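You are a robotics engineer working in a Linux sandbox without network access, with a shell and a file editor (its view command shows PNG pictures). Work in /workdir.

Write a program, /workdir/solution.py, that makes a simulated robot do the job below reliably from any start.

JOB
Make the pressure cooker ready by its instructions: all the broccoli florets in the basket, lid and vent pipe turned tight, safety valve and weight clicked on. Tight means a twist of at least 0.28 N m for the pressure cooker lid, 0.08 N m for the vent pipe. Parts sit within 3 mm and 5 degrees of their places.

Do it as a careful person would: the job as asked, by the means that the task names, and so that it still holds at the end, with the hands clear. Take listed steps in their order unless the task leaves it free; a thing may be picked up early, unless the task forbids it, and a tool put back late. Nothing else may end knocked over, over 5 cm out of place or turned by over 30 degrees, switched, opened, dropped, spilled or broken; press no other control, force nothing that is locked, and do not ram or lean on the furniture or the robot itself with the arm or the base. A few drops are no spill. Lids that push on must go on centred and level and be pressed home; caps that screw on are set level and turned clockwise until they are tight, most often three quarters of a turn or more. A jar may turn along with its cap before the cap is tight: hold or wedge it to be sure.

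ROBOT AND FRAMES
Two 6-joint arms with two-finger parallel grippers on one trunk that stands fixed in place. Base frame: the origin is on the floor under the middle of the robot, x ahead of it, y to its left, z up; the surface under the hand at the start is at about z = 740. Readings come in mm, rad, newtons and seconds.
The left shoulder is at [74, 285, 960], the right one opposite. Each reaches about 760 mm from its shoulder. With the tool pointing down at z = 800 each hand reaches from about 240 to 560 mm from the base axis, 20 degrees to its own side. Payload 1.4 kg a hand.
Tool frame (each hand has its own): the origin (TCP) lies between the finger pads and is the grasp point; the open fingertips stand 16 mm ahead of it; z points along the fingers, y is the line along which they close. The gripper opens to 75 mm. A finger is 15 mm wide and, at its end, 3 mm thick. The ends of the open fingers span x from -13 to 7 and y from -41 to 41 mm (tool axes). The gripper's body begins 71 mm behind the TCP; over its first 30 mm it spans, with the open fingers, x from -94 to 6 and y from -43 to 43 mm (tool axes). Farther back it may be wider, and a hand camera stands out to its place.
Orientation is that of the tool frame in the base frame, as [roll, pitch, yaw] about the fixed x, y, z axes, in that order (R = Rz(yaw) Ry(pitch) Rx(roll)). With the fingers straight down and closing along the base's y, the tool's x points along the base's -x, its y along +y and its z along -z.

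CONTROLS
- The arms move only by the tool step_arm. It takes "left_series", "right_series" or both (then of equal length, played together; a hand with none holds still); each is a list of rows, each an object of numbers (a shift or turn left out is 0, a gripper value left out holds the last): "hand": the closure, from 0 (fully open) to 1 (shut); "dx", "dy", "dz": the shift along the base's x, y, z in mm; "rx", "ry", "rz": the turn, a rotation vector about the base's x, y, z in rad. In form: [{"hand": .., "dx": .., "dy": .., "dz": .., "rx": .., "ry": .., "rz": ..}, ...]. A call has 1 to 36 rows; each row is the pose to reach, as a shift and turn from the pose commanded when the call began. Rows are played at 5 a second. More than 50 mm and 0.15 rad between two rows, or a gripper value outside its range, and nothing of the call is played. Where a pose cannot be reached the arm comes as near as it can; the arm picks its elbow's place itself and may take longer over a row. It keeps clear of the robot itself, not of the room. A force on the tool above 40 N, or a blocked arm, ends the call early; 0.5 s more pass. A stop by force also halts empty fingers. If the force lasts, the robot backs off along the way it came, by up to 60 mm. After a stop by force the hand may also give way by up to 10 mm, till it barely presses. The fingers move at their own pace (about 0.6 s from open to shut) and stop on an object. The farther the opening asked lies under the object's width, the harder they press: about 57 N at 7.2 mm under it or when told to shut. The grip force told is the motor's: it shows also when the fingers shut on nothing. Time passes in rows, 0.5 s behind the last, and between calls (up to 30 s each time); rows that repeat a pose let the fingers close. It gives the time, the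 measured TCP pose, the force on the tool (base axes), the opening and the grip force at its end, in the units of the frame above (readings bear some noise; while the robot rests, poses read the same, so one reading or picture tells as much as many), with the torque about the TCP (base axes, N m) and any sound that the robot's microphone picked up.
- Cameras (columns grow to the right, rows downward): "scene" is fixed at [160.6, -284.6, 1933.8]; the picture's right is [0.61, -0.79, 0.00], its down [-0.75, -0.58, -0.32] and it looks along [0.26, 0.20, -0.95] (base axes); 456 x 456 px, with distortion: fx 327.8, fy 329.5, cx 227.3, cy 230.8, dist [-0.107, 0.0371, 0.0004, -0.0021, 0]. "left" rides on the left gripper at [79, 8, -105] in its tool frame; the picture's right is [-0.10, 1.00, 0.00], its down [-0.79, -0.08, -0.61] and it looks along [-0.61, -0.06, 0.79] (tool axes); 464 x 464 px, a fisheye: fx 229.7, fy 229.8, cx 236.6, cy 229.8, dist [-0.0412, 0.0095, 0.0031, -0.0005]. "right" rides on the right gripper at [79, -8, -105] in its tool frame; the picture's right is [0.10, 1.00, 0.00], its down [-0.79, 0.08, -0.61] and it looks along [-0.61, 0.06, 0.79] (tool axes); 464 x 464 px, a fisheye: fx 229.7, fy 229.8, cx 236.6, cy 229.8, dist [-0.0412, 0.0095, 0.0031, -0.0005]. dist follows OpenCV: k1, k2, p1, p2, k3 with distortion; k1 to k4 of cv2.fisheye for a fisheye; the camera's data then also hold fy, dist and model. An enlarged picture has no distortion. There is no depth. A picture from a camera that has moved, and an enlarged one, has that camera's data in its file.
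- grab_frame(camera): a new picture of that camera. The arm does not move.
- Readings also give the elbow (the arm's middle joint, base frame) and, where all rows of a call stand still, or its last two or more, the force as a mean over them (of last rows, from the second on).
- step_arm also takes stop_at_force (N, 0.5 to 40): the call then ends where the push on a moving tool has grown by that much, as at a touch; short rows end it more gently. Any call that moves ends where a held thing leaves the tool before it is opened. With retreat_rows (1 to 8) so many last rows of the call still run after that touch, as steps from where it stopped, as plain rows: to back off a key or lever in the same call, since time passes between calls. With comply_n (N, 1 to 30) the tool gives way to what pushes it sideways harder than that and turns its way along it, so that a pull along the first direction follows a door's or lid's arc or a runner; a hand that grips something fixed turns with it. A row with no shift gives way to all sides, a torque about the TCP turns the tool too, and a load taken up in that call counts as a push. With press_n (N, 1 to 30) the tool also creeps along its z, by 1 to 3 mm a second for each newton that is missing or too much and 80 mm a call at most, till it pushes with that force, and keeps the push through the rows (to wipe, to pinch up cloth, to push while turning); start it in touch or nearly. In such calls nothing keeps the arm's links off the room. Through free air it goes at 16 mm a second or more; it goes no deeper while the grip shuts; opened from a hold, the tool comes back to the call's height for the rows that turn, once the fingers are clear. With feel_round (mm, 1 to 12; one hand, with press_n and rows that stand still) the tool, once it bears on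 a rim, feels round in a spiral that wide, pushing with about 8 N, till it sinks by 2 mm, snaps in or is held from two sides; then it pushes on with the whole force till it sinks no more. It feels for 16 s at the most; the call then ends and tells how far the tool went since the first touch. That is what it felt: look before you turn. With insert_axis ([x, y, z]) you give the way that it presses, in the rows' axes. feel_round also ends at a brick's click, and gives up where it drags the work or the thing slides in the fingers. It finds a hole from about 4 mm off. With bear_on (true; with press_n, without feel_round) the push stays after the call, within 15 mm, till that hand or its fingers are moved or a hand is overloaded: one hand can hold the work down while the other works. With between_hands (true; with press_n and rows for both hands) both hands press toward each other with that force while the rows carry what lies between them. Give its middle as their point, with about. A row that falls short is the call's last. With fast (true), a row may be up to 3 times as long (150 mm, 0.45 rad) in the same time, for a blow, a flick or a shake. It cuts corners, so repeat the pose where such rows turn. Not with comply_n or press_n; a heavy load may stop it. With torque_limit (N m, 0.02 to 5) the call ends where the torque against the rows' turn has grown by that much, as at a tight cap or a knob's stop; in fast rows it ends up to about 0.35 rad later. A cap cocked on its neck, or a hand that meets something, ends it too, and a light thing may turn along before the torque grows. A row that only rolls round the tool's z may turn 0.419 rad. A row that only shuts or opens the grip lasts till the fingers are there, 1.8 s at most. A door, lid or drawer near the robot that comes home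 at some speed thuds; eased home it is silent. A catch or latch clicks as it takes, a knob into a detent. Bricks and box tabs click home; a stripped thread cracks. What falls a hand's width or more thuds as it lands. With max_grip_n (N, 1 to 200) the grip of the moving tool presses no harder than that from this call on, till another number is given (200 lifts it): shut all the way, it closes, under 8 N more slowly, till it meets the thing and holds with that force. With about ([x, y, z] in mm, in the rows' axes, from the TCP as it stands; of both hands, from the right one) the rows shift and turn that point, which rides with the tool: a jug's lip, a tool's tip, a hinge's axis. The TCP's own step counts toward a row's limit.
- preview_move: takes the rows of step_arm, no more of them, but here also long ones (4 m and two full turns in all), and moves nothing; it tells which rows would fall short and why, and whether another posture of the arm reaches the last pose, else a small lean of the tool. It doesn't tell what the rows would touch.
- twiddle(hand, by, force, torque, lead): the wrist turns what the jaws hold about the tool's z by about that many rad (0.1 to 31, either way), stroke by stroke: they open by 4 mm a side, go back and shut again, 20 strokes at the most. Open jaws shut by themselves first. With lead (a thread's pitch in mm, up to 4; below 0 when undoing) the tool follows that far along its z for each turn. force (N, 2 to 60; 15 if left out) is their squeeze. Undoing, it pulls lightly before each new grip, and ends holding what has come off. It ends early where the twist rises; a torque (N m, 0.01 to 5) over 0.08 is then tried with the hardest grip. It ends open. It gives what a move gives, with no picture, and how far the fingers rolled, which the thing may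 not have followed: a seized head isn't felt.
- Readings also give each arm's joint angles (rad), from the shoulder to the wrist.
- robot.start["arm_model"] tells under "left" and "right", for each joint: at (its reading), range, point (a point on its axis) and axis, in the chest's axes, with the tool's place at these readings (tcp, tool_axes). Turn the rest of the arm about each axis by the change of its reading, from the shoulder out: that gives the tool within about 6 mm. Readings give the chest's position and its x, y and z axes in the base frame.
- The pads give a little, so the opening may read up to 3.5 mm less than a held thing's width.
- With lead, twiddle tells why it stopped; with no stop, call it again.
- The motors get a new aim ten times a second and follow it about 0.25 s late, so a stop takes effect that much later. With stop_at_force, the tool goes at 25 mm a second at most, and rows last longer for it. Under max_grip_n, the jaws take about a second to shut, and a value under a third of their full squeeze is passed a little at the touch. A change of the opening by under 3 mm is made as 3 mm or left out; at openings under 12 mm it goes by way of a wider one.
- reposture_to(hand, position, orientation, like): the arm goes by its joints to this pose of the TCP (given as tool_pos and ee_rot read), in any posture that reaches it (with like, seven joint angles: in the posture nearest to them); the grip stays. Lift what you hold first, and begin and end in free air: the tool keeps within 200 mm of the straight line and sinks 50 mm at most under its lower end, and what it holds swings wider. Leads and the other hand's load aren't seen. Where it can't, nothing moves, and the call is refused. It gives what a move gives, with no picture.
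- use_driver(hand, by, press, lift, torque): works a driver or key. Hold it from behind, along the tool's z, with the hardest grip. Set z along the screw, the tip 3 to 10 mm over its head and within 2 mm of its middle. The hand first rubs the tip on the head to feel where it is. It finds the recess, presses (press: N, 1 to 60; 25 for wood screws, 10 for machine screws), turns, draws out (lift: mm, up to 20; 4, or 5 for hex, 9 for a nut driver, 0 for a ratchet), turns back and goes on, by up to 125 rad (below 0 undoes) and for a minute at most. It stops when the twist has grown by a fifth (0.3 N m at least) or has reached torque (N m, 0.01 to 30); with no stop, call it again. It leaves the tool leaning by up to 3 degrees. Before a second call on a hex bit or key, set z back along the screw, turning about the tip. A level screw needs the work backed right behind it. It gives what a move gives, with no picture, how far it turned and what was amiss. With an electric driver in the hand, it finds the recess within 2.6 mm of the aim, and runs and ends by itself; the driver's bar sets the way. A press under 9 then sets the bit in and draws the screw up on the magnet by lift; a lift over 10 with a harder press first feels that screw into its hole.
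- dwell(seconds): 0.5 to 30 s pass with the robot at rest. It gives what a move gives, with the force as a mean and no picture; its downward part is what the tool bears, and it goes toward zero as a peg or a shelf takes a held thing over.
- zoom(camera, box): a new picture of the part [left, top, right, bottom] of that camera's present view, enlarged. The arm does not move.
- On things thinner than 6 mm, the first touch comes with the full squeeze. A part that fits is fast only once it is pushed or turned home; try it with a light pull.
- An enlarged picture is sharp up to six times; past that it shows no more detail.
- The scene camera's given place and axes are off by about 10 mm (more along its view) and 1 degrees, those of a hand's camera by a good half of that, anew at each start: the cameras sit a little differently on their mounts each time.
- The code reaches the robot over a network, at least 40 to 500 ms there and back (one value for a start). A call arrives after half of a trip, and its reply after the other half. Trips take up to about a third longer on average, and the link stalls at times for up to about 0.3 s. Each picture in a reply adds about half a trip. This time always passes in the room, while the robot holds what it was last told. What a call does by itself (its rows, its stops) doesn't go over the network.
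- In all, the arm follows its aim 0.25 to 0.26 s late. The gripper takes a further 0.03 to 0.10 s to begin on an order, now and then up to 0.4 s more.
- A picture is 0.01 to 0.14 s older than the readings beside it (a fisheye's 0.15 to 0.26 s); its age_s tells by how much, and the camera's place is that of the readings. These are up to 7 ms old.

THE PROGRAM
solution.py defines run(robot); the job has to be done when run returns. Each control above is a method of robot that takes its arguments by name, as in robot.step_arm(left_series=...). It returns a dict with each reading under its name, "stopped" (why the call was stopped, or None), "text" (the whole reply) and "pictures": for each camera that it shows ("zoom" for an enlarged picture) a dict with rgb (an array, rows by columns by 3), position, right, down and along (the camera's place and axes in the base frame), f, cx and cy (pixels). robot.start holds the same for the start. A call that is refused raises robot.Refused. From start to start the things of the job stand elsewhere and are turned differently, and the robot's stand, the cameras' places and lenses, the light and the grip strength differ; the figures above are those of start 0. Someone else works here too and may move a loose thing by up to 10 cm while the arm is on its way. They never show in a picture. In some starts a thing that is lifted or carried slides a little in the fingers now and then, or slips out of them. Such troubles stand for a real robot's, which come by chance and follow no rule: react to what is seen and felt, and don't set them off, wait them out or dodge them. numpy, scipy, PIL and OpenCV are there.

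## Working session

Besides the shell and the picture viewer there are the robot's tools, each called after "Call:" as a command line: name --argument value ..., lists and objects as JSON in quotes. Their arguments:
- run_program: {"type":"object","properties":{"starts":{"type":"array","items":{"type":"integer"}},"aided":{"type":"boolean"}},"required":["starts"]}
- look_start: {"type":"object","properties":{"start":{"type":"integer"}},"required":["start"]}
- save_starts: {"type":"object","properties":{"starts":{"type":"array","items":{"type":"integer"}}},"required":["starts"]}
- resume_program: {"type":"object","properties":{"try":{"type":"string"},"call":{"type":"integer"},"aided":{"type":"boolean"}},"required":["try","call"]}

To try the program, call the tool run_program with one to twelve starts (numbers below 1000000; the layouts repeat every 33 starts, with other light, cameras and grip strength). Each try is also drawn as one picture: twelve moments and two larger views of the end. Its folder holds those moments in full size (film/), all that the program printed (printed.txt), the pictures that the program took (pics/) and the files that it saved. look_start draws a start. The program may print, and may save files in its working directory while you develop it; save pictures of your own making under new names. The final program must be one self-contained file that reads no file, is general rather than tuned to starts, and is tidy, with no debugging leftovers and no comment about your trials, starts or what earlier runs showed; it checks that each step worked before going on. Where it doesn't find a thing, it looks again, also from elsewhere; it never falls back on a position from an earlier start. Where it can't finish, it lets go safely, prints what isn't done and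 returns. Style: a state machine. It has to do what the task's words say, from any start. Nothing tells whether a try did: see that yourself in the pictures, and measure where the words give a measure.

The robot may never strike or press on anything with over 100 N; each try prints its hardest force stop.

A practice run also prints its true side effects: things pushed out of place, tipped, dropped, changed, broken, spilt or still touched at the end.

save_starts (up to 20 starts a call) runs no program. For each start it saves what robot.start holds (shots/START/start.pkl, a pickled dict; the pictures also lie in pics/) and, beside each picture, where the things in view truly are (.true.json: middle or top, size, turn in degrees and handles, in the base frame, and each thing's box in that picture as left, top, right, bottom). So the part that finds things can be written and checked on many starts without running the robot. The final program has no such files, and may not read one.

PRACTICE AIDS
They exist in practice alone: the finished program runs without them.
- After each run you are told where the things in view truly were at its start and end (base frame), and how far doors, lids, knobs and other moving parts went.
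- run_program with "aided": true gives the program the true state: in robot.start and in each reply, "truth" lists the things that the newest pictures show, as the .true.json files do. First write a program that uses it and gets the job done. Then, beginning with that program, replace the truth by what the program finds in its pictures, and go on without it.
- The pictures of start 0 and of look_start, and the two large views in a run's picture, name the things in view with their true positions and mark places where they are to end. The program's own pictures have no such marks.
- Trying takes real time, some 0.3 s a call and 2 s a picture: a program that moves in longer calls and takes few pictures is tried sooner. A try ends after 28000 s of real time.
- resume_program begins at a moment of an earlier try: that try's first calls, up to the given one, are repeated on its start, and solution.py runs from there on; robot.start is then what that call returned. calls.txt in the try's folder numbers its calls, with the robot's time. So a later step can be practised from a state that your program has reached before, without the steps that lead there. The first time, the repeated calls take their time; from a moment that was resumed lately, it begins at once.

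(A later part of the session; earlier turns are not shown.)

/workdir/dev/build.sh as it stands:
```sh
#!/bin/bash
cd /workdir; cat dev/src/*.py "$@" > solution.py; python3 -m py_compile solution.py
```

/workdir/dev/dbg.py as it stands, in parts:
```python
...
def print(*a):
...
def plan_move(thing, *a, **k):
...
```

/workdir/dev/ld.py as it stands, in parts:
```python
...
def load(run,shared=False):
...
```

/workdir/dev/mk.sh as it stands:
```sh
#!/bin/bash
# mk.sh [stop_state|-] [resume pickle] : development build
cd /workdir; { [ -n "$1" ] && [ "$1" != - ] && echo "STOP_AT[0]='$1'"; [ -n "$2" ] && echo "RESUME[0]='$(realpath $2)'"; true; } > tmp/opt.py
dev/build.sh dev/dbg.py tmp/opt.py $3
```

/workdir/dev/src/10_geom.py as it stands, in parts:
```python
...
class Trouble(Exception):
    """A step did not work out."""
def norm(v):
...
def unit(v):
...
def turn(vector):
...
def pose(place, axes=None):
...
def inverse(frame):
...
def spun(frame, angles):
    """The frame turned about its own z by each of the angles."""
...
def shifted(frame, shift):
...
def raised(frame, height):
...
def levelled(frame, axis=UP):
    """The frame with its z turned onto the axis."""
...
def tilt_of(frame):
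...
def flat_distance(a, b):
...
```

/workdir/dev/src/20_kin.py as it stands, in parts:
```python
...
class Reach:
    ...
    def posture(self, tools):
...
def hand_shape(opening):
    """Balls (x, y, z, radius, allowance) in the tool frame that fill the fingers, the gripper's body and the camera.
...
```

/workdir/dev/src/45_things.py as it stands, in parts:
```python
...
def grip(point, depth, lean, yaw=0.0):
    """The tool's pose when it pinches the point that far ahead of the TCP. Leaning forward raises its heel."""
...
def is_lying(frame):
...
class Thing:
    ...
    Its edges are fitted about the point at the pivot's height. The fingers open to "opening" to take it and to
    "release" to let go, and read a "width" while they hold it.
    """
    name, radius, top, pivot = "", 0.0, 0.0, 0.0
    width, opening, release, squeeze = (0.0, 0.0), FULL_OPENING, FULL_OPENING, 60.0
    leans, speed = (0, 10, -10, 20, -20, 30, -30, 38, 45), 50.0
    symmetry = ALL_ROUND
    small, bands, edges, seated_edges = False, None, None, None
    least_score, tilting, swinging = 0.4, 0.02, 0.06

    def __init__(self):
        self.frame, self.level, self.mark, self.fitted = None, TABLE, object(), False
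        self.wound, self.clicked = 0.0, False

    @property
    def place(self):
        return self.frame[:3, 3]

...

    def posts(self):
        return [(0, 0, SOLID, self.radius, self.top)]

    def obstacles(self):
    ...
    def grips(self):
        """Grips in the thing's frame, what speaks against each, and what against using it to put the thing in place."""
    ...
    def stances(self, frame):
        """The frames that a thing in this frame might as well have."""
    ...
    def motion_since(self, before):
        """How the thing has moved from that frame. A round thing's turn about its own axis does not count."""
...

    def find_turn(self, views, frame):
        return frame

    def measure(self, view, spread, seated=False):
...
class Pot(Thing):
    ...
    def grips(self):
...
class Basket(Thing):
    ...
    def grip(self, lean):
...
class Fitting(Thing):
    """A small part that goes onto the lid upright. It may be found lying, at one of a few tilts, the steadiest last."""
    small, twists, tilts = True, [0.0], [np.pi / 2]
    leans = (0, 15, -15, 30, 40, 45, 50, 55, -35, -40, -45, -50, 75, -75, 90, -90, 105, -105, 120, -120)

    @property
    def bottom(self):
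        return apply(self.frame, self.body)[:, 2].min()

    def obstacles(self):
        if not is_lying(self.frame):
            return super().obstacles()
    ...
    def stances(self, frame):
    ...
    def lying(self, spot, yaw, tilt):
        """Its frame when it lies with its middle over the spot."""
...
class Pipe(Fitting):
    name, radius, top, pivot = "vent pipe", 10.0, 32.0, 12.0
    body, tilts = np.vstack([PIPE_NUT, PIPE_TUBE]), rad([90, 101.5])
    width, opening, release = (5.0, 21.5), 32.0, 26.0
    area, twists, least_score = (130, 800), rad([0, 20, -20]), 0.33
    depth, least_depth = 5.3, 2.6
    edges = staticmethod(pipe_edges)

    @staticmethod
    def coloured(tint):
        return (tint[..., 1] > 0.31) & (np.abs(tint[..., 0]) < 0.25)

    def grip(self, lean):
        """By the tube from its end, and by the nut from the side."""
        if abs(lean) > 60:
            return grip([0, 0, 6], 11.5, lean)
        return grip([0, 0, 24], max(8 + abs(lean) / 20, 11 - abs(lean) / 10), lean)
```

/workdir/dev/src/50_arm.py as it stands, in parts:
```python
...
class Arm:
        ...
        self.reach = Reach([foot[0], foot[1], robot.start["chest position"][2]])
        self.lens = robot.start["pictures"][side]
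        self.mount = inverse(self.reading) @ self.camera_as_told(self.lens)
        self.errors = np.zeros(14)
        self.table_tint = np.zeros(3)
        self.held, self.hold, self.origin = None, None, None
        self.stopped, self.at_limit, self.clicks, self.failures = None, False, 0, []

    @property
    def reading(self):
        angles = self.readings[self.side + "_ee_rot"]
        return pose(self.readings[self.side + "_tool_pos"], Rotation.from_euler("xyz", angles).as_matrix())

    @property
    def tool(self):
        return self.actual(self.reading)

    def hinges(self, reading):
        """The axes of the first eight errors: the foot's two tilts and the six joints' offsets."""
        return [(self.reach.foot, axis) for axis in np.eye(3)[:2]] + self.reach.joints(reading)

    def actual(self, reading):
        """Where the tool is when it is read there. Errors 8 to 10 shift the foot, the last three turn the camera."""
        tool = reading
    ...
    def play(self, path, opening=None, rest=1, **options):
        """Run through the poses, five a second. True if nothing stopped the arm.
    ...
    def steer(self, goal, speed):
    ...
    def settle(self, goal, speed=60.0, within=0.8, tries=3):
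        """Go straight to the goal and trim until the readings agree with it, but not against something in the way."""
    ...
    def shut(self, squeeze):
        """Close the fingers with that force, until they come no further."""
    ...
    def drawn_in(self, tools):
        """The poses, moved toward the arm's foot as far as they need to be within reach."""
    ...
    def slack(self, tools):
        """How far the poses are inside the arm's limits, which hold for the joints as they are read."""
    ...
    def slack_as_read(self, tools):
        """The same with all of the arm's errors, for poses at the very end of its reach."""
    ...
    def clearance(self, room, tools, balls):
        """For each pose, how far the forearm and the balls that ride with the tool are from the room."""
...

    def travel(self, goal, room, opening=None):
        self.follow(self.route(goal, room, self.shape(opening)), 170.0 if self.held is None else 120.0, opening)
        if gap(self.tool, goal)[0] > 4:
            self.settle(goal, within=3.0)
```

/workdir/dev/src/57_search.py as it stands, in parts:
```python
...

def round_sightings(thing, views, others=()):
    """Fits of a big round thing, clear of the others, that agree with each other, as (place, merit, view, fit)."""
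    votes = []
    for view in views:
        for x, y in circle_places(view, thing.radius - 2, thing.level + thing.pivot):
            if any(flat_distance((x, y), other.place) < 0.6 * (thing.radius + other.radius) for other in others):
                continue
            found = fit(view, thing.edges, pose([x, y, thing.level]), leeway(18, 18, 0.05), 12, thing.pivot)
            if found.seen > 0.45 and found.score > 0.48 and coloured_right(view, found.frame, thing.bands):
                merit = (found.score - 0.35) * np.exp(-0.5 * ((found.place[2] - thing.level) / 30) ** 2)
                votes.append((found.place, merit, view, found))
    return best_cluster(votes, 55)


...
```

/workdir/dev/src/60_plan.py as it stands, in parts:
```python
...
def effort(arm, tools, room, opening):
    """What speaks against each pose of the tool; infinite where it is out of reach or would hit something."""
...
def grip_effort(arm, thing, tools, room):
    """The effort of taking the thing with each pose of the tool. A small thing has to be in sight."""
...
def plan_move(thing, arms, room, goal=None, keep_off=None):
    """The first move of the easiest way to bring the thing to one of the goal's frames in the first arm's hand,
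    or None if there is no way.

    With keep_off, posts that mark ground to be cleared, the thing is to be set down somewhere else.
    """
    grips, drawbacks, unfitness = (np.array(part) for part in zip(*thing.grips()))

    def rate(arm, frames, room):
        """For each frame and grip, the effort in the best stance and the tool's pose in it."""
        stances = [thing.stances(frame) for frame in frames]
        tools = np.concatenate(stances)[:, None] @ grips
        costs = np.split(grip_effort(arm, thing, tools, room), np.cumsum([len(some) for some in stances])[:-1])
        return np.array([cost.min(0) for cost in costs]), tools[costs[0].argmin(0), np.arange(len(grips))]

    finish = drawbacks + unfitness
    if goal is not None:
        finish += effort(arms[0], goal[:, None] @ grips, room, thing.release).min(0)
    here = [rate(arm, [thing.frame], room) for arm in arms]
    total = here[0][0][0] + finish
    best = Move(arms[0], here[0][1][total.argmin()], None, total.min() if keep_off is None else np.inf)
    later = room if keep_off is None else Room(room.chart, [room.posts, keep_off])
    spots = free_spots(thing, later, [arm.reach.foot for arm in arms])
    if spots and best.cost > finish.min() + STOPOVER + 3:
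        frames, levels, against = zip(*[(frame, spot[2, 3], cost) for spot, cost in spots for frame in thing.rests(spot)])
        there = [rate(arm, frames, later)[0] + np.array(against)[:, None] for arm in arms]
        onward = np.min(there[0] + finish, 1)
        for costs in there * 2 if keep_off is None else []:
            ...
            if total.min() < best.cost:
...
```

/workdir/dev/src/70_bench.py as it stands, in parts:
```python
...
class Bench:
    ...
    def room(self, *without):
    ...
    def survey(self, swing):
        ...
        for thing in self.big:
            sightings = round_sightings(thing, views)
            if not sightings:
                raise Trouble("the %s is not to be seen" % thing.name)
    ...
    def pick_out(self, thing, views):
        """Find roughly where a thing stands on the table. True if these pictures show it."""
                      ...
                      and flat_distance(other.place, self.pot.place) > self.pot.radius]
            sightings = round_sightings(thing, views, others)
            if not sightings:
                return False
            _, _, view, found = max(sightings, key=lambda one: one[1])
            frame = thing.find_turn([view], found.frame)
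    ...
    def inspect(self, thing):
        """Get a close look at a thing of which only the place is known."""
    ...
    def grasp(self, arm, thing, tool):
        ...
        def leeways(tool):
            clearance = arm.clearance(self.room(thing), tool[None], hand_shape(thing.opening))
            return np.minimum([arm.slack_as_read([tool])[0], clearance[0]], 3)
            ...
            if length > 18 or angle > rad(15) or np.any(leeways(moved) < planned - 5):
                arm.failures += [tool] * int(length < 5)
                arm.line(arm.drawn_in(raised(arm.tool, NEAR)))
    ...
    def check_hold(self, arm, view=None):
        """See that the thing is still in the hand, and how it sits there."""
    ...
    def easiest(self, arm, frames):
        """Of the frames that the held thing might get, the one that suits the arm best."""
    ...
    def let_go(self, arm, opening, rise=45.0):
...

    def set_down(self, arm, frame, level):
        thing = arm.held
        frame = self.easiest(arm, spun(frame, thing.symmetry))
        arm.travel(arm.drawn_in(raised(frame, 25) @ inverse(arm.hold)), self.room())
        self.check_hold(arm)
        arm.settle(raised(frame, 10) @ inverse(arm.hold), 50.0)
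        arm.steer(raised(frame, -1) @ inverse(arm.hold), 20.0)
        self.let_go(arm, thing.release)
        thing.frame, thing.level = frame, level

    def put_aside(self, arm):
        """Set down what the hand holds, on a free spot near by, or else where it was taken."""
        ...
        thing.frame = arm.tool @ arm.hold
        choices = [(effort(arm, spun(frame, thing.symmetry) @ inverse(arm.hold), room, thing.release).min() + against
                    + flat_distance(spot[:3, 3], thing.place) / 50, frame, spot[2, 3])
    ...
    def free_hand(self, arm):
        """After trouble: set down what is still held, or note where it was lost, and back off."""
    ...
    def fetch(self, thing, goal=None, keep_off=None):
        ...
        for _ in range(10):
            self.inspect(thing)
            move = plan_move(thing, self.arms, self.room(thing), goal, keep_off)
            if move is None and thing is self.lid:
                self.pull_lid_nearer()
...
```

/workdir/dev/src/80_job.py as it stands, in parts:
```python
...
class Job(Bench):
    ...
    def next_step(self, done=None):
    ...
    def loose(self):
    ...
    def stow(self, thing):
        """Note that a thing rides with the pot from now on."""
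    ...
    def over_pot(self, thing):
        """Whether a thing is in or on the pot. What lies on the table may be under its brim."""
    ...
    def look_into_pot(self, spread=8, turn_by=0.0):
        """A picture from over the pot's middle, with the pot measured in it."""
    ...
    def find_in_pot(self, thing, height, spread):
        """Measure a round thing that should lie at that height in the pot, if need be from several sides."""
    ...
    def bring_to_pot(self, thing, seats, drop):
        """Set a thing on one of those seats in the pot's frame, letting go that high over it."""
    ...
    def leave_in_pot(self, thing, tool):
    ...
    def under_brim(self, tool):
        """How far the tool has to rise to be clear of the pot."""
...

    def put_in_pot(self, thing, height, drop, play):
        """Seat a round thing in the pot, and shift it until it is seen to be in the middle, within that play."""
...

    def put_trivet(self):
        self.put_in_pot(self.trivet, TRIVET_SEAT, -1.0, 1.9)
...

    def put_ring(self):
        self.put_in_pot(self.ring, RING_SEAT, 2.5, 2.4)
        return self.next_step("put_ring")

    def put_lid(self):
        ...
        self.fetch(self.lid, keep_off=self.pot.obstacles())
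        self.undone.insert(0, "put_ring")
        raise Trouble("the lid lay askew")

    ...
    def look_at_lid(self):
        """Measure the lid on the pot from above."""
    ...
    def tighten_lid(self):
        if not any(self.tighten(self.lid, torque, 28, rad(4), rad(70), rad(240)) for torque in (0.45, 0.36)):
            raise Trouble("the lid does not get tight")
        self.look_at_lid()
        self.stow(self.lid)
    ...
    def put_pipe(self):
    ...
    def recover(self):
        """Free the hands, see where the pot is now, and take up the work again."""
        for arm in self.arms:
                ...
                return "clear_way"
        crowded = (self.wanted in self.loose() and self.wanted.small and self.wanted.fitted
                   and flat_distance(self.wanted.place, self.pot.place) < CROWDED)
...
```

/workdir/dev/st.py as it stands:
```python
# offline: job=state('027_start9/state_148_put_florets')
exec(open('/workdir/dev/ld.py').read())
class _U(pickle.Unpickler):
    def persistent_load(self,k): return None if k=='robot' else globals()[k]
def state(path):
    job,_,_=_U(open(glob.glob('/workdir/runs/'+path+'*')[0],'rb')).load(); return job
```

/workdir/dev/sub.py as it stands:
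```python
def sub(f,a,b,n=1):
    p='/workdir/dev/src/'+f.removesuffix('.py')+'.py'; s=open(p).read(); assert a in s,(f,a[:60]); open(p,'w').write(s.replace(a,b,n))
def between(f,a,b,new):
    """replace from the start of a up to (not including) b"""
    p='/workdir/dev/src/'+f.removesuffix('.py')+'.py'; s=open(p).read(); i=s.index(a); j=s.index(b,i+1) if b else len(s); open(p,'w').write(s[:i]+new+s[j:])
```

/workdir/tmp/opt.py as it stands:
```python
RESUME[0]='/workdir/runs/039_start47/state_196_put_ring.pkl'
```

```bash
cd /workdir; ls runs/039_start20/*pipe*; grep -v '^   #' runs/039_start20/debug.txt | awk '/== put_pipe/{f=1} f' | cut -c1-120 | head -40; cat > tmp/c7.py <<'E'
exec(open('dev/st.py').read())
job=state(sorted(glob.glob('runs/039_start20/*put_pipe.pkl'))[1][5:-4])
L=load('039_start20')
arm=job.right; th=job.pipe; lid=job.lid
print('failures',len(arm.failures))
arm.failures=[]
goal=lid.frame@raised(spun(pose(STUD),ALL_ROUND),-th.depth)
th.frame=th.lying(np.array([337.,-48,748]),rad(-135),rad(101.5)); th.level=748.; print(th.place)
m=plan_move(th,job.arms,job.room(th),goal); print(m.arm.side,m.cost,np.degrees(m.arm.reach.posture(m.tool)[3:]),m.tool[:3,3])
def lee(tool): return arm.slack_as_read([tool])[0], arm.slack(tool[None])[0],arm.clearance(job.room(th),tool[None],hand_shape(th.opening))[0]
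print(lee(m.tool)); before=th.frame
th.frame=max(L[85]['fits'],key=lambda f:f['score'])['frame']
mv=th.motion_since(before)@m.tool; print(gap(mv,m.tool),lee(mv),np.degrees(arm.reach.posture(mv)[3:]))
E
python3 tmp/c7.py; sed -n '/^def hand_shape/,/^def carried/p;/^class Room/,/^class \|^# ---/p' dev/src/*.py
```

```text
runs/039_start20/state_288_put_pipe.pkl
runs/039_start20/state_394_put_pipe.pkl
runs/039_start20/state_501_put_pipe.pkl
runs/039_start20/state_610_put_pipe.pkl
== put_pipe call 288 cpu 38
   plan vent pipe: right cost 34.2 lean 0 roll -5 spot (array([348.3, -36.7, 758.7]), 'lying')
   shut 18.3 force 60.6 moved [0.8 0.  0.3] F [-1.   1.3 -0.2]
   plan vent pipe: right cost 23.0 lean 52 roll 2 spot (array([337., -48., 748.]), '')
   plan vent pipe: right cost 34.7 lean 2 roll 2 spot (array([348.3, -36.7, 758.7]), 'lying')
   shut 18.3 force 59.8 moved [ 0.  -0.1  0. ] F [-0.4  0.3  1.2]
   plan vent pipe: right cost 23.0 lean 52 roll 2 spot (array([337., -48., 748.]), '')
   plan vent pipe: right cost 34.6 lean 3 roll 2 spot (array([348.3, -36.7, 758.7]), 'lying')
   shut 18.3 force 60.2 moved [-0.   0.1 -0.1] F [-0.2  0.5 -0.1]
   plan vent pipe: right cost 23.0 lean 52 roll 2 spot (array([337., -48., 748.]), '')
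   plan vent pipe: right cost 34.7 lean 3 roll 2 spot (array([348.3, -36.7, 758.7]), 'lying')
   shut 18.3 force 59.8 moved [ 0.7 -0.4 -0.3] F [-0.1  1.   1.9]
   plan vent pipe: right cost 23.0 lean 52 roll 2 spot (array([337., -48., 748.]), '')
   plan vent pipe: right cost 34.8 lean 3 roll 2 spot (array([348.3, -36.7, 758.7]), 'lying')
   shut 18.3 force 60.1 moved [ 0.4 -0.4  0. ] F [ 1.3  1.1 -0.5]
   plan vent pipe: right cost 23.0 lean 52 roll 2 spot (array([337., -48., 748.]), '')
Trouble: the vent pipe could not be got hold of.
== recover call 389 cpu 147
   lid [  0.    0.  104.6] 0.12664952243927385 170.6592524158757
== put_pipe call 394 cpu 148
   plan vent pipe: right cost 34.8 lean 3 roll 3 spot (array([348.3, -36.7, 758.7]), 'lying')
   shut 18.3 force 60.6 moved [ 0.1 -0.1  0.1] F [ 0.7 -0.1  0.5]
   plan vent pipe: right cost 22.9 lean 52 roll 2 spot (array([337., -48., 748.]), '')
   plan vent pipe: right cost 34.6 lean 3 roll 2 spot (array([348.3, -36.7, 758.7]), 'lying')
   shut 18.3 force 60.2 moved [ 0.3  0.1 -0.2] F [ 0.2 -0.2  0.6]
   plan vent pipe: right cost 22.9 lean 52 roll 2 spot (array([337., -48., 748.]), '')
   plan vent pipe: right cost 34.6 lean 3 roll 2 spot (array([348.3, -36.7, 758.7]), 'lying')
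   shut 18.3 force 59.7 moved [ 0.  -0.1 -0.1] F [-0.1 -0.1  1.4]
   plan vent pipe: right cost 22.9 lean 52 roll 2 spot (array([337., -48., 748.]), '')
   plan vent pipe: right cost 34.7 lean 3 roll 2 spot (array([348.3, -36.7, 758.7]), 'lying')
   shut 18.3 force 60.1 moved [ 0.1 -0.1 -0. ] F [-0.4 -0.8  1.7]
   plan vent pipe: right cost 22.9 lean 52 roll 2 spot (array([337., -48., 748.]), '')
   plan vent pipe: right cost 34.7 lean 3 roll 2 spot (array([348.3, -36.7, 758.7]), 'lying')
   shut 18.3 force 59.9 moved [ 0.  -0.  -0.1] F [-0.9 -0.4 -0.1]
   plan vent pipe: right cost 22.9 lean 52 roll 2 spot (array([337., -48., 748.]), '')
Trouble: the vent pipe could not be got hold of.
== recover call 496 cpu 257
   lid [  0.    0.  104.5] 0.08162738828008137 171.65922438178464
== put_pipe call 501 cpu 258
   plan vent pipe: right cost 34.6 lean 2 roll 2 spot (array([348.3, -36.7, 758.7]), 'lying')
failures 0
[348.31 -36.69 758.73]
right 22.941389687020674 [51.43  3.09  2.46] [325.87 -59.13 760.48]
(np.float64(27.588471137836823), np.float64(27.745540497609422), np.float64(2.824855624189013))
(5.383268520779454, 0.017563090214777078) (np.float64(28.36385580036067), np.float64(28.5031034610836), np.float64(-2.695517711287721)) [52.44  3.19  2.45]
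def hand_shape(opening):
    """Balls (x, y, z, radius, allowance) in the tool frame that fill the fingers, the gripper's body and the camera.

    The allowance counts as clearance: the fingertips are placed better than the rest and have to come close.
    """
    balls = []
    for side in (-1, 1):
        for x, z, thick, radius in ((-2, 13, 3, 3), (2, 2, 5, 4), (-9, 2, 5, 4), (0, -16, 12, 6), (-17, -16, 10, 6),
                                    (-2, -38, 22, 9), (-38, -38, 16, 8), (-8, -60, 34, 10), (-45, -60, 30, 10),
                                    (-66, -56, 16, 8), (-86, -70, 20, 9)):
            balls.append((x, side * (opening / 2 + max(thick - radius, radius / 2)), z, radius))
        balls += [(x, side * 32, -88, 13) for x in (-6, -44, -82)]
    balls += [(-44, 0, -120, 32), (-44, 0, -166, 34), (-90, 0, -180, 40), (-44, 0, -230, 45)]
    balls += [(x, 0, -135 + 0.16 * (x + 16), 8) for x in (0, 20, 40, 60)] + [(88, y, -116, 21) for y in (-11, 11)]
    balls = np.array(balls, float)
    return np.column_stack([balls, np.clip(0.15 * (balls[:, 2] + 30), 0, 6)])


def carried(tools, balls):
class Room:
    """All that a hand and its load have to keep clear of."""

    def __init__(self, chart, posts):
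        self.chart, self.posts = chart, np.vstack([NO_POSTS, *posts])

    def clearance(self, centres, sizes):
        """For each bunch of balls, with their radii and allowances, the least distance from the room."""
        height, (radii, allowances) = centres[..., 2], sizes.T

        def apart(beside, above):
            return np.hypot(np.maximum(beside, 0), np.maximum(above, 0)) + np.minimum(np.maximum(beside, above), 0)

        body = apart(centres[..., 0] - BODY_FRONT, height - BODY_TOP) - np.maximum(BODY_BERTH - radii, 0)
        least = np.minimum(height - TABLE + allowances, body)
        for x, y, inner, outer, top in self.posts:
            close = np.hypot(centres[..., 0, 0] - x, centres[..., 0, 1] - y) < outer + 320
            out = np.hypot(centres[close, :, 0] - x, centres[close, :, 1] - y)
            distance = apart(np.maximum(out - outer, inner - out), height[close] - top)
            least[close] = np.minimum(least[close], distance + allowances)
        if self.chart is not None:
            least = np.minimum(least, centres[..., 1] - self.chart.right)
            for layer, top in ((self.chart.board, 8), (self.chart.low, 12), (self.chart.card, 275)):
                least = np.minimum(least, apart(look_up(layer, centres), height - TABLE - top) + allowances)
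        return np.min(least - radii, -1)


# ---------------------------------------------------------------- planning grips, stopovers and the pot's way
```

```bash
cd /workdir && sed -n '/^def unit/,/^def flat_d/p' dev/src/10_geom.py | head -100 && cat > tmp/ed.py <<'E'
import sys; sys.path.insert(0,'/workdir/dev')
from sub import *
f='45_things'
sub(f,'''    least_score, tilting, swinging = 0.4, 0.02, 0.06
''','''    least_score, tilting, swinging, rocking = 0.4, 0.02, 0.06, 0.0
''')
sub(f,'''    def posts(self):
        return [(0, 0, SOLID, self.radius, self.top)]
''','''    @property
    def sunk(self):
        """How far a small thing seems to lie below its level, which is the arm's error in height."""
        return self.small * np.clip(self.level - self.bottom, -4, 4)

    def posts(self):
        return [(0, 0, SOLID, self.radius, self.top)]
''')
sub(f,'''    def find_turn(self, views, frame):
        return frame
''','''    def tip(self, grip):
        """The tilt from which it is left to rock back onto its foot, which spares that grip some of its lean."""
        angle = self.rocking * (grip[2, 2] > -np.cos(rad(25)))
        return pose(self.radius * np.sin(angle) * UP, turn(angle * unit(np.cross(UP, grip[:3, 2]))))

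    def find_turn(self, views, frame):
        return frame
''')
sub(f,'''(0, 15, -15, 30, 40, 45, 50, 55, -35, -40, -45, -50, 75''','''(0, 15, -15, 30, 42, 48, 54, 60, -36, -42, -48, -54, -60, 75''')
sub(f,'''    body, tilts = np.vstack([PIPE_NUT, PIPE_TUBE]), rad([90, 101.5])
''','''    body, tilts, rocking = np.vstack([PIPE_NUT, PIPE_TUBE]), rad([90, 101.5]), rad(13)
''')
f='60_plan'
between(f,'''    def rate(arm, frames, room):''','''    finish = drawbacks''','''    eased = np.array([thing.tip(one) @ one for one in grips])

    def rate(arm, frames, room, upright):
        """For each frame and grip, the effort in the best stance and the tool's pose in it."""
        each = [thing.stances(frame)[:, None] @ (grips if is_lying(frame) else upright) for frame in frames]
        tools = np.concatenate(each)
        costs = np.split(grip_effort(arm, thing, tools, room), np.cumsum([len(some) for some in each])[:-1])
        return np.array([cost.min(0) for cost in costs]), tools[costs[0].argmin(0), np.arange(len(grips))]

''')
sub(f,'rate(arm, [thing.frame], room)','rate(arm, [thing.frame], room, grips)')
sub(f,'rate(arm, frames, later)[0]','rate(arm, frames, later, eased)[0]')
sub(f,'''zip(*thing.grips()))

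    eased''','''zip(*thing.grips()))
    eased''')
f='70_bench'
sub(f,'''arm.clearance(self.room(thing), tool[None], hand_shape(thing.opening))''','''arm.clearance(self.room(thing), raised(tool, thing.sunk)[None], hand_shape(thing.opening))''')
sub(f,'int(length < 5)','int(length < 10)')
sub(f,'''            self.inspect(thing)
            move =''','''            self.inspect(thing)
            thing.frame = raised(thing.frame, thing.sunk)
            move =''')
between(f,'''    def set_down(self, arm, frame, level):''','''    def put_aside''','''    def set_down(self, arm, frame, level):
        thing = arm.held
        landing = self.easiest(arm, arm.landings(frame))
        arm.travel(arm.drawn_in(raised(landing, 25) @ inverse(arm.hold)), self.room())
        self.check_hold(arm)
        arm.settle(raised(landing, 10) @ inverse(arm.hold), 50.0)
        arm.steer(raised(landing, -1) @ inverse(arm.hold), 20.0)
        self.let_go(arm, thing.release)
        thing.frame, thing.level = pose(frame[:3, 3], levelled(landing, frame[:3, 2])[:3, :3]), level

''')
sub(f,'effort(arm, spun(frame, thing.symmetry) @ inverse(arm.hold), room','effort(arm, arm.landings(frame) @ inverse(arm.hold), room')
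sub('50_arm','''    def travel(self''','''    def landings(self, frame):
        """The frames in which the held thing may be let go so that it comes to rest in that one."""
        frames = spun(frame, self.held.symmetry)
        return frames if is_lying(frame) else frames @ self.held.tip(inverse(self.hold))

    def travel(self''')
# a ring or lid that lies on the pot, or has left it
sub(f,'''            sightings = round_sightings(thing, views, others)
            if not sightings:
                return False
''','''            on_pot = [TABLE + self.pot.top] * (thing in (self.ring, self.lid))
            for level in [thing.level] + [one for one in [TABLE] + on_pot if abs(one - thing.level) > 25]:
                sightings = round_sightings(thing, views, level, others)
                sightings = [one for one in sightings if level < TABLE + 50 or flat_distance(one[0], self.pot.place) < 110]
                if sightings:
                    break
            else:
                return False
            thing.level = level
''')
sub(f,'sightings = round_sightings(thing, views)\n','sightings = round_sightings(thing, views, thing.level)\n')
sub('57_search','def round_sightings(thing, views, others=()):','def round_sightings(thing, views, level, others=()):')
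sub('57_search','thing.radius - 2, thing.level + thing.pivot','thing.radius - 2, level + thing.pivot')
sub('57_search','pose([x, y, thing.level])','pose([x, y, level])')
sub('57_search','(found.place[2] - thing.level) / 30','(found.place[2] - level) / 30')
f='80_job'
between(f,'''    def put_in_pot(self''','''    def put_trivet''','''    def nudge(self, thing, tool, shift, drop):
        """Take a seated thing again, where it was let go if that is known, and shift it a little."""
        arm = self.left
        if tool is None:
            tools = (thing.stances(raised(thing.frame, max(drop, 0)))[:, None]
                     @ np.array([one for one, _, unfitness in thing.grips() if not unfitness])).reshape(-1, 4, 4)
            tool = tools[effort(arm, tools, self.room(thing), thing.release).argmin()]
        arm.travel(arm.drawn_in(raised(tool, self.under_brim(tool))), self.room(thing), thing.release)
        arm.settle(raised(tool, 1 if drop < 0 else -0.5), 50.0)
        arm.shut(thing.squeeze)
        arm.held, arm.hold, arm.origin = thing, inverse(arm.tool) @ thing.frame, None
        tool = shifted(arm.tool, shift)
        arm.steer(raised(arm.tool, 4), 20.0)
        arm.settle(raised(tool, 4), 20.0, 0.4)
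        return self.leave_in_pot(thing, raised(tool, -1 if drop < 0 else 0.5))

    def put_in_pot(self, thing, height, drop, play):
        """Seat a round thing in the pot, and shift it until it is seen to be in the middle, within that play."""
        seats = spun(pose(height * UP), ALL_ROUND)
        tool = None if self.over_pot(thing) else self.bring_to_pot(thing, seats, drop)
        for _ in range(5):
            local = self.find_in_pot(thing, height, 15 if tool is None else 5)
            print("   seated", thing.name, local[:3, 3], np.degrees(tilt_of(local)))
            if norm(local[:2, 3]) < play and tilt_of(local) < rad(3) and abs(local[2, 3] - height) < 6:
                return self.stow(thing)
            if norm(local[:2, 3]) > 7:
                tool = self.bring_to_pot(thing, seats, drop)
            else:
                tool = self.nudge(thing, tool, -self.pot.frame[:3, :2] @ local[:2, 3], drop)
        raise Trouble("the %s does not sit in the middle of the pot" % thing.name)

''')
E
python3 tmp/ed.py && sed -n '/^def between/,/^def /p' dev/sub.py && grep -n "thing.level\|\.level" dev/src/55_calib.py dev/src/57_search.py && cat > tmp/c7.py <<'E'
exec(open('dev/st.py').read())
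import time
for name in (sorted(glob.glob('runs/039_start20/*put_pipe.pkl'))[1][5:-4],'039_start20/state_288_put_pipe','039_start18/'+sorted(glob.glob('runs/039_start18/*put_pipe.pkl'))[0].split('/')[-1][:-4]):
    job=state(name); th=job.pipe; lid=job.lid
    if not th.fitted: th.frame=th.lying(th.place,rad(176 if '20' in name[:12] else 48),np.pi/2)
    th.frame=raised(th.frame,th.sunk); t=time.time()
    goal=lid.frame@raised(spun(pose(STUD),ALL_ROUND),-th.depth)
    m=plan_move(th,job.arms,job.room(th),goal); arm=m.arm
    print(name,th.place,round(time.time()-t),m.arm.side,m.cost,np.degrees(m.arm.reach.posture(m.tool)[3:]),'clear',arm.clearance(job.room(th),m.tool[None],hand_shape(th.opening)),m.spot[0][:3,3],is_lying(m.spot[0]))
    arm.held=th; arm.hold=inverse(m.tool)@th.frame
    l=job.easiest(arm,arm.landings(m.spot[0])); T=l@inverse(arm.hold)
    print('   landing tilt',np.degrees(tilt_of(l)),np.degrees(arm.reach.posture(T)[3:]),arm.clearance(job.room(th),T[None],hand_shape(th.release)), (th.body@l[2,:3]+l[2,3]).min())
job=state('039_start45/state_314_put_ring'); L=load('039_start45')
for i in (78,79,80):
    L[i]['arm'].table_tint=L[i]['tint']; job.ring.level=740.; job.ring.frame=None
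    print(i,job.pick_out(job.ring,[L[i]['v']]),job.ring.frame is not None and job.ring.place-job.pot.place)
    if job.ring.frame is not None:
        m=plan_move(job.ring,job.arms,job.room(job.ring),job.pot.frame@raised(spun(pose(110*UP),ALL_ROUND),2.5)); print(m and (m.arm.side,m.cost,m.spot,m.tool[:3,3]-job.pot.place))
E
python3 tmp/c7.py
```

```text
def unit(v):
    v = np.asarray(v, float)
    return v / (np.linalg.norm(v, axis=-1, keepdims=True) + 1e-12)


def wrap(angle):
    return (angle + np.pi) % (2 * np.pi) - np.pi


def heading(v):
    return float(np.arctan2(v[1], v[0]))


def toward(angle):
    return np.array([np.cos(angle), np.sin(angle), 0.0])


def turn(vector):
    return cv2.Rodrigues(np.asarray(vector, float))[0]


def turn_vector(matrix):
    return Rotation.from_matrix(matrix).as_rotvec()


def turn_onto(a, b):
    """The shortest turn that takes direction a to direction b."""
    axis = np.cross(a, b)
    return turn(unit(axis) * np.arctan2(norm(axis), np.dot(a, b)))


def pose(place, axes=None):
    result = np.eye(4)
    result[:3, 3] = place
    if axes is not None:
        result[:3, :3] = axes
    return result


def inverse(frame):
    return pose(-frame[:3, :3].T @ frame[:3, 3], frame[:3, :3].T)


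def spun(frame, angles):
    """The frame turned about its own z by each of the angles."""
    return frame @ np.array([pose(np.zeros(3), turn(angle * UP)) for angle in angles])


def apply(frame, points):
    return np.asarray(points, float) @ frame[:3, :3].T + frame[:3, 3]


def shifted(frame, shift):
    return pose(frame[:3, 3] + shift, frame[:3, :3])


def raised(frame, height):
    return pose(height * UP) @ frame


def backed(tool, distance):
    return tool @ pose(-distance * UP)


def turned(frame, matrix, about=None):
    """The frame turned by a matrix in the base's axes, about a point or its own origin."""
    about = frame[:3, 3] if about is None else about
    return pose(about + matrix @ (frame[:3, 3] - about), matrix @ frame[:3, :3])


def blend(a, b, share):
    matrix = turn(share * turn_vector(b[:3, :3] @ a[:3, :3].T))
    return pose(a[:3, 3] + share * (b[:3, 3] - a[:3, 3]), matrix @ a[:3, :3])


def gap(a, b):
    """Distance and angle between two poses."""
    return norm(a[:3, 3] - b[:3, 3]), norm(turn_vector(a[:3, :3] @ b[:3, :3].T))


def levelled(frame, axis=UP):
    """The frame with its z turned onto the axis."""
    return turned(frame, turn_onto(frame[:3, 2], axis))


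def tilt_of(frame):
    return float(np.arccos(np.clip(frame[2, 2], -1, 1)))


def flat_distance(a, b):
def between(f,a,b,new):
    """replace from the start of a up to (not including) b"""
    p='/workdir/dev/src/'+f.removesuffix('.py')+'.py'; s=open(p).read(); i=s.index(a); j=s.index(b,i+1) if b else len(s); open(p,'w').write(s[:i]+new+s[j:])
failures 0
[348.31 -36.69 758.73]
right 16.329623854081646 [47.44  2.8   2.57] [326.11 -58.89 761.18]
(np.float64(32.98527236512232), np.float64(33.16349679130486), np.float64(8.866969088646783))
(5.3700606763760925, 0.017563090214777047) (np.float64(33.52360743847642), np.float64(33.68288457176156), np.float64(6.1015888953212425)) [48.44  2.9   2.57]
```

```bash
cd /workdir && cat > tmp/c7.py <<'E'
exec(open('dev/st.py').read())
import time
for name in (sorted(glob.glob('runs/039_start20/*put_pipe.pkl'))[1][5:-4],'039_start20/state_288_put_pipe','039_start18/'+sorted(glob.glob('runs/039_start18/*put_pipe.pkl'))[0].split('/')[-1][:-4]):
    job=state(name); th=job.pipe; lid=job.lid
    if not th.fitted: th.frame=th.lying(th.place,rad(176 if '20' in name[:12] else 48),np.pi/2)
    th.frame=raised(th.frame,th.sunk); t=time.time()
    goal=lid.frame@raised(spun(pose(STUD),ALL_ROUND),-th.depth)
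    m=plan_move(th,job.arms,job.room(th),goal); arm=m.arm
    print(name,th.place,round(time.time()-t),m.arm.side,m.cost,np.degrees(m.arm.reach.posture(m.tool)[3:]),'clear',arm.clearance(job.room(th),m.tool[None],hand_shape(th.opening)),m.spot[0][:3,3],is_lying(m.spot[0]))
    arm.held=th; arm.hold=inverse(m.tool)@th.frame
    l=job.easiest(arm,arm.landings(m.spot[0])); T=l@inverse(arm.hold)
    print('   landing tilt',np.degrees(tilt_of(l)),np.degrees(arm.reach.posture(T)[3:]),arm.clearance(job.room(th),T[None],hand_shape(th.release)), (th.body@l[2,:3]+l[2,3]).min())
job=state('039_start45/state_314_put_ring'); L=load('039_start45')
for i in (78,79,80):
    L[i]['arm'].table_tint=L[i]['tint']; job.ring.level=740.; job.ring.frame=None
    print(i,job.pick_out(job.ring,[L[i]['v']]),job.ring.frame is not None and job.ring.place-job.pot.place)
    if job.ring.frame is not None:
        m=plan_move(job.ring,job.arms,job.room(job.ring),job.pot.frame@raised(spun(pose(110*UP),ALL_ROUND),2.5)); print(m and (m.arm.side,m.cost,m.spot,m.tool[:3,3]-job.pot.place))
E
python3 tmp/c7.py
```

```text
039_start20/state_394_put_pipe [354.08 -31.61 759.22] 11 right 16.31812895177073 [48.35  3.29  2.92] clear [9.03] [337. -48. 748.] False
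   landing tilt 12.999999999983935 [-24.3  -34.1   51.15] [21.12] 748.3329517749223
039_start20/state_288_put_pipe [ 322.68 -287.17  748.5 ] 10 right 27.5017763588831 [-0.   -0.   -5.92] clear [10.] [348.31 -36.69 758.73] True
   landing tilt 101.5 [11.49  0.51  2.53] [11.46] 748.0
039_start18/state_317_put_pipe [ 270.71 -217.07  748.5 ] 11 left 15.906342579816108 [ 13.09 -40.27 -70.21] clear [10.9] [247. 420. 740.] False
   landing tilt 12.999999999982549 [-34.91  -2.64   3.77] [22.17] 740.3383917989996
78 True [ 29.99   5.49 111.52]
('left', np.float64(5.022822619204992), None, array([-52.36,  -9.01, 128.96]))
79 True [ 29.98   5.53 111.52]
('left', np.float64(5.026797455602536), None, array([-52.38,  -8.96, 128.95]))
80 True [ 30.     5.92 111.69]
('left', np.float64(4.926961916684), None, array([-52.32,  -8.5 , 129.34]))
```

```bash
cd /workdir && cat > tmp/ed.py <<'E'
import sys; sys.path.insert(0,'/workdir/dev')
from sub import *
f='80_job'
sub(f,'''        self.undone.insert(0, "put_ring")
        raise Trouble("the lid lay askew")''','''        raise Trouble("the lid lay askew")''')
sub(f,'''    def put_ring(self):
''','''    def put_ring(self):
        self.aboard.pop(self.ring, None)
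''')
sub(f,'''for torque in (0.45, 0.36)):
''','''for torque in (0.45, 0.36)):
            self.lid.wound = 0.0
''')
between(f,'''        """Free the hands, see where''','''        crowded =''','''        """Free the hands, see where the pot is now, and take up the work again, from the last part that is still loose."""
        for arm in self.arms:
            self.free_hand(arm)
        if self.chart is None:
            return "look_around"
        if self.next_step() == "tighten_lid" and not self.lid.wound:
            self.undone.insert(0, "put_lid")
        if "put_lid" not in self.undone:
            self.look_at_lid()
        elif not self.over_pot(self.lid):
            if not self.pot_placed:
                return "clear_way" if self.way is not None or self.troubles["put_trivet"] > 3 else "draw_lid"
            self.look_into_pot()
            if self.next_step() == "put_lid":
                self.undone.insert(0, "put_ring")
            if not self.over_pot(self.ring) and flat_distance(self.pot.place, self.way[-1]) > 25:
                return "clear_way"
''')
E
python3 tmp/ed.py && dev/mk.sh -
```

```text
(no output)
```

Call:
run_program --starts '[45,53,21,22,51,52]' --aided true

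```text
start 45: the program ran to its end; ended at 762 s after 386 calls; force stops 0; side effects: none; picture: runs/043_start45/film.png
truly, at the start (base frame, mm): pressure cooker pot middle [470.0, 60.0, 797.0], turned -90.0 degrees; steamer trivet middle [338.0, 285.0, 752.0], turned -88.0 degrees; steamer basket middle [335.0, -140.0, 777.0], turned -90.0 degrees; broccoli floret middle [280.0, 135.0, 768.0], turned -90.0 degrees; broccoli floret middle [280.0, 60.0, 769.0], turned -90.0 degrees; broccoli floret middle [280.0, -15.0, 768.0], turned -90.0 degrees; sealing ring middle [490.0, -295.0, 759.0], turned -90.0 degrees; pressure cooker lid middle [616.0, 422.0, 769.0], turned 139.0 degrees; safety valve middle [452.0, 228.0, 750.0], turned 115.0 degrees; vent pipe middle [270.0, -284.0, 748.0], turned -170.0 degrees; pressure weight middle [332.0, -335.0, 756.0], turned 70.0 degrees; cream prep board middle [285.0, 60.0, 744.0], turned -90.0 degrees; long drying board middle [490.0, -295.0, 747.0], turned -90.0 degrees; valve holder middle [310.0, 410.0, 744.0], turned -90.0 degrees
truly, at the end (base frame, mm): pressure cooker pot middle [402.0, 275.0, 797.0], turned 1.0 degrees; pressure cooker lid middle [402.0, 275.0, 874.0], turned 31.0 degrees; vent pipe middle [351.0, -512.0, 747.0], turned 139.0 degrees; pressure weight middle [332.0, -335.0, 756.0], turned 70.0 degrees; valve holder middle [310.0, 410.0, 744.0], turned -90.0 degrees; long drying board middle [490.0, -295.0, 747.0], turned -90.0 degrees
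Trouble: the right arm was stopped: stopped in row 15 (right hand): the arm was blocked (forearm on something outside); the commanded pose is now the measured one.
Trouble: the right arm was stopped: stopped in row 5 (right hand): the arm was blocked (forearm on something outside); the commanded pose is now the measured one.
Trouble: the right arm was stopped: stopped in row 3 (right hand): the arm was blocked; the commanded pose is now the measured one.
Trouble: the right arm was stopped: stopped in row 3 (right hand): the arm was blocked; the commanded pose is now the measured one.
Not done: vent pipe turned tight, safety valve clicked on, weight clicked on

start 53: the program ran to its end; ended at 1019 s after 605 calls; force stops 0; side effects: none; picture: runs/043_start53/film.png
truly, at the start (base frame, mm): pressure cooker pot middle [520.0, 10.0, 797.0], turned -90.0 degrees; steamer trivet middle [373.0, 215.0, 752.0], turned -70.0 degrees; steamer basket middle [385.0, -190.0, 777.0], turned -90.0 degrees; broccoli floret middle [330.0, 85.0, 768.0], turned -90.0 degrees; broccoli floret middle [330.0, 10.0, 769.0], turned -90.0 degrees; broccoli floret middle [337.0, -78.0, 768.0], turned 175.0 degrees; sealing ring middle [572.0, -336.0, 759.0], turned -110.0 degrees; pressure cooker lid middle [626.0, 353.0, 769.0], turned -84.0 degrees; safety valve middle [474.0, 362.0, 750.0], turned 52.0 degrees; vent pipe middle [302.0, -290.0, 748.0], turned 176.0 degrees; pressure weight middle [377.0, -426.0, 756.0], turned -161.0 degrees; cream prep board middle [335.0, 10.0, 744.0], turned -90.0 degrees; long drying board middle [572.0, -336.0, 747.0], turned -110.0 degrees; valve holder middle [360.0, 360.0, 744.0], turned -90.0 degrees
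truly, at the end (base frame, mm): pressure cooker pot middle [416.0, 247.0, 797.0], turned -3.0 degrees; pressure cooker lid middle [416.0, 247.0, 874.0], turned 77.0 degrees; safety valve middle [404.0, 197.0, 882.0], turned 12.0 degrees; vent pipe middle [428.0, 298.0, 888.0], turned 173.0 degrees; pressure weight middle [428.0, 298.0, 903.0], turned -24.0 degrees; valve holder middle [360.0, 360.0, 744.0], turned -90.0 degrees
Done.

start 21: the program ran to its end; ended at 102 s after 57 calls; force stops 0; side effects: none; picture: runs/043_start21/film.png
truly, at the start (base frame, mm): pressure cooker pot middle [560.0, 114.0, 797.0], turned -89.0 degrees; steamer trivet middle [381.0, 314.0, 752.0], turned -75.0 degrees; steamer basket middle [342.0, -114.0, 777.0], turned -92.0 degrees; broccoli floret middle [330.0, 185.0, 768.0], turned -90.0 degrees; broccoli floret middle [270.0, 115.0, 759.0], turned -155.0 degrees; broccoli floret middle [330.0, 35.0, 768.0], turned -90.0 degrees; sealing ring middle [558.0, -269.0, 759.0], turned -86.0 degrees; pressure cooker lid middle [569.0, 423.0, 769.0], turned -81.0 degrees; safety valve middle [372.0, 520.0, 750.0], turned 155.0 degrees; vent pipe middle [361.0, -232.0, 748.0], turned -85.0 degrees; pressure weight middle [297.0, -275.0, 756.0], turned 47.0 degrees; cream prep board middle [335.0, 110.0, 744.0], turned -90.0 degrees; valve holder middle [360.0, 460.0, 744.0], turned -90.0 degrees; long drying board middle [558.0, -269.0, 747.0], turned -86.0 degrees
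truly, at the end (base frame, mm): pressure cooker pot middle [560.0, 114.0, 797.0], turned -89.0 degrees; steamer trivet middle [381.0, 314.0, 752.0], turned -75.0 degrees; steamer basket middle [342.0, -114.0, 777.0], turned -92.0 degrees; broccoli floret middle [330.0, 185.0, 768.0], turned -90.0 degrees; broccoli floret middle [270.0, 115.0, 759.0], turned -155.0 degrees; broccoli floret middle [330.0, 35.0, 768.0], turned -90.0 degrees; sealing ring middle [558.0, -269.0, 759.0], turned -86.0 degrees; pressure cooker lid middle [451.0, 631.0, 769.0], turned -64.0 degrees; safety valve middle [372.0, 520.0, 750.0], turned 155.0 degrees; vent pipe middle [361.0, -232.0, 748.0], turned -85.0 degrees; pressure weight middle [297.0, -275.0, 756.0], turned 47.0 degrees; valve holder middle [360.0, 460.0, 744.0], turned -90.0 degrees; long drying board middle [558.0, -269.0, 747.0], turned -86.0 degrees
Trouble: there is no way to take the trivet.
Trouble: there is no way to take the trivet.
Trouble: there is no way to take the trivet.
Trouble: there is no way to take the trivet.
Not done: trivet in the pot, basket on the trivet, florets in the basket, sealing ring on the pot, lid on the pot, lid turned tight, vent pipe turned tight, safety valve clicked on, weight clicked on

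start 22: the program ran to its end; ended at 1049 s after 585 calls; force stops 0; side effects: none; picture: runs/043_start22/film.png
truly, at the start (base frame, mm): pressure cooker pot middle [570.0, 10.0, 797.0], turned -90.0 degrees; steamer trivet middle [413.0, 214.0, 752.0], turned -72.0 degrees; steamer basket middle [414.0, -195.0, 777.0], turned -92.0 degrees; broccoli floret middle [394.0, 81.0, 768.0], turned -89.0 degrees; broccoli floret middle [396.0, 6.0, 769.0], turned -89.0 degrees; broccoli floret middle [397.0, -69.0, 768.0], turned -89.0 degrees; sealing ring middle [595.0, -350.0, 759.0], turned -93.0 degrees; pressure cooker lid middle [754.0, 304.0, 769.0], turned 143.0 degrees; safety valve middle [561.0, 227.0, 750.0], turned -151.0 degrees; vent pipe middle [440.0, -334.0, 748.0], turned -124.0 degrees; pressure weight middle [434.0, -426.0, 756.0], turned -71.0 degrees; valve holder middle [410.0, 360.0, 744.0], turned -90.0 degrees; cream prep board middle [400.0, 6.0, 744.0], turned -89.0 degrees; long drying board middle [595.0, -350.0, 747.0], turned -93.0 degrees
truly, at the end (base frame, mm): pressure cooker pot middle [418.0, 207.0, 797.0], turned -29.0 degrees; pressure cooker lid middle [418.0, 207.0, 874.0], turned 55.0 degrees; safety valve middle [389.0, 164.0, 882.0], turned 45.0 degrees; vent pipe middle [448.0, 250.0, 887.0], turned 135.0 degrees; pressure weight middle [448.0, 250.0, 903.0], turned 73.0 degrees; valve holder middle [418.0, 387.0, 744.0], turned -94.0 degrees
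Trouble: the lid is not where it was.
Done.

start 51: the program ran to its end; ended at 967 s after 536 calls; force stops 0; side effects: none; picture: runs/043_start51/film.png
truly, at the start (base frame, mm): pressure cooker pot middle [595.0, 148.0, 797.0], turned -164.0 degrees; steamer trivet middle [341.0, 307.0, 752.0], turned -75.0 degrees; steamer basket middle [335.0, -90.0, 777.0], turned -90.0 degrees; broccoli floret middle [322.0, 182.0, 768.0], turned -90.0 degrees; broccoli floret middle [323.0, 107.0, 769.0], turned -90.0 degrees; broccoli floret middle [322.0, 32.0, 768.0], turned -90.0 degrees; sealing ring middle [467.0, -254.0, 759.0], turned -85.0 degrees; pressure cooker lid middle [629.0, 477.0, 769.0], turned -10.0 degrees; safety valve middle [420.0, 601.0, 750.0], turned -86.0 degrees; vent pipe middle [293.0, -204.0, 748.0], turned 48.0 degrees; pressure weight middle [230.0, -247.0, 756.0], turned -130.0 degrees; cream prep board middle [327.0, 107.0, 744.0], turned -90.0 degrees; long drying board middle [467.0, -254.0, 747.0], turned -85.0 degrees; valve holder middle [310.0, 460.0, 744.0], turned -90.0 degrees
truly, at the end (base frame, mm): pressure cooker pot middle [420.0, 349.0, 797.0], turned -171.0 degrees; pressure cooker lid middle [420.0, 349.0, 874.0], turned -16.0 degrees; safety valve middle [370.0, 363.0, 882.0], turned 174.0 degrees; vent pipe middle [470.0, 335.0, 887.0], turned 80.0 degrees; pressure weight middle [470.0, 335.0, 903.0], turned -164.0 degrees; valve holder middle [310.0, 460.0, 744.0], turned -90.0 degrees; long drying board middle [467.0, -254.0, 747.0], turned -85.0 degrees; cream prep board middle [327.0, 108.0, 744.0], turned -90.0 degrees
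Done.

start 52: the program ran to its end; ended at 1149 s after 598 calls; force stops 0; side effects: none; picture: runs/043_start52/film.png
truly, at the start (base frame, mm): pressure cooker pot middle [647.0, -151.0, 797.0], turned 91.0 degrees; steamer trivet middle [534.0, 81.0, 752.0], turned -105.0 degrees; steamer basket middle [397.0, -262.0, 777.0], turned -92.0 degrees; broccoli floret middle [365.0, 75.0, 768.0], turned -87.0 degrees; broccoli floret middle [370.0, 0.0, 769.0], turned -87.0 degrees; broccoli floret middle [418.0, -42.0, 762.0], turned -96.0 degrees; sealing ring middle [644.0, -401.0, 759.0], turned -104.0 degrees; pressure cooker lid middle [642.0, 344.0, 769.0], turned 38.0 degrees; safety valve middle [404.0, 190.0, 750.0], turned -37.0 degrees; vent pipe middle [413.0, -444.0, 748.0], turned 4.0 degrees; pressure weight middle [349.0, -422.0, 756.0], turned -32.0 degrees; valve holder middle [410.0, 310.0, 744.0], turned -90.0 degrees; long drying board middle [644.0, -401.0, 747.0], turned -104.0 degrees; cream prep board middle [374.0, 1.0, 744.0], turned -87.0 degrees
truly, at the end (base frame, mm): pressure cooker pot middle [386.0, 195.0, 797.0], turned 162.0 degrees; pressure cooker lid middle [386.0, 195.0, 874.0], turned -89.0 degrees; safety valve middle [385.0, 247.0, 882.0], turned 4.0 degrees; vent pipe middle [387.0, 143.0, 887.0], turned -119.0 degrees; pressure weight middle [387.0, 143.0, 903.0], turned 16.0 degrees; valve holder middle [410.0, 310.0, 744.0], turned -90.0 degrees
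Trouble: the left arm finds no clear way.
Done.
```

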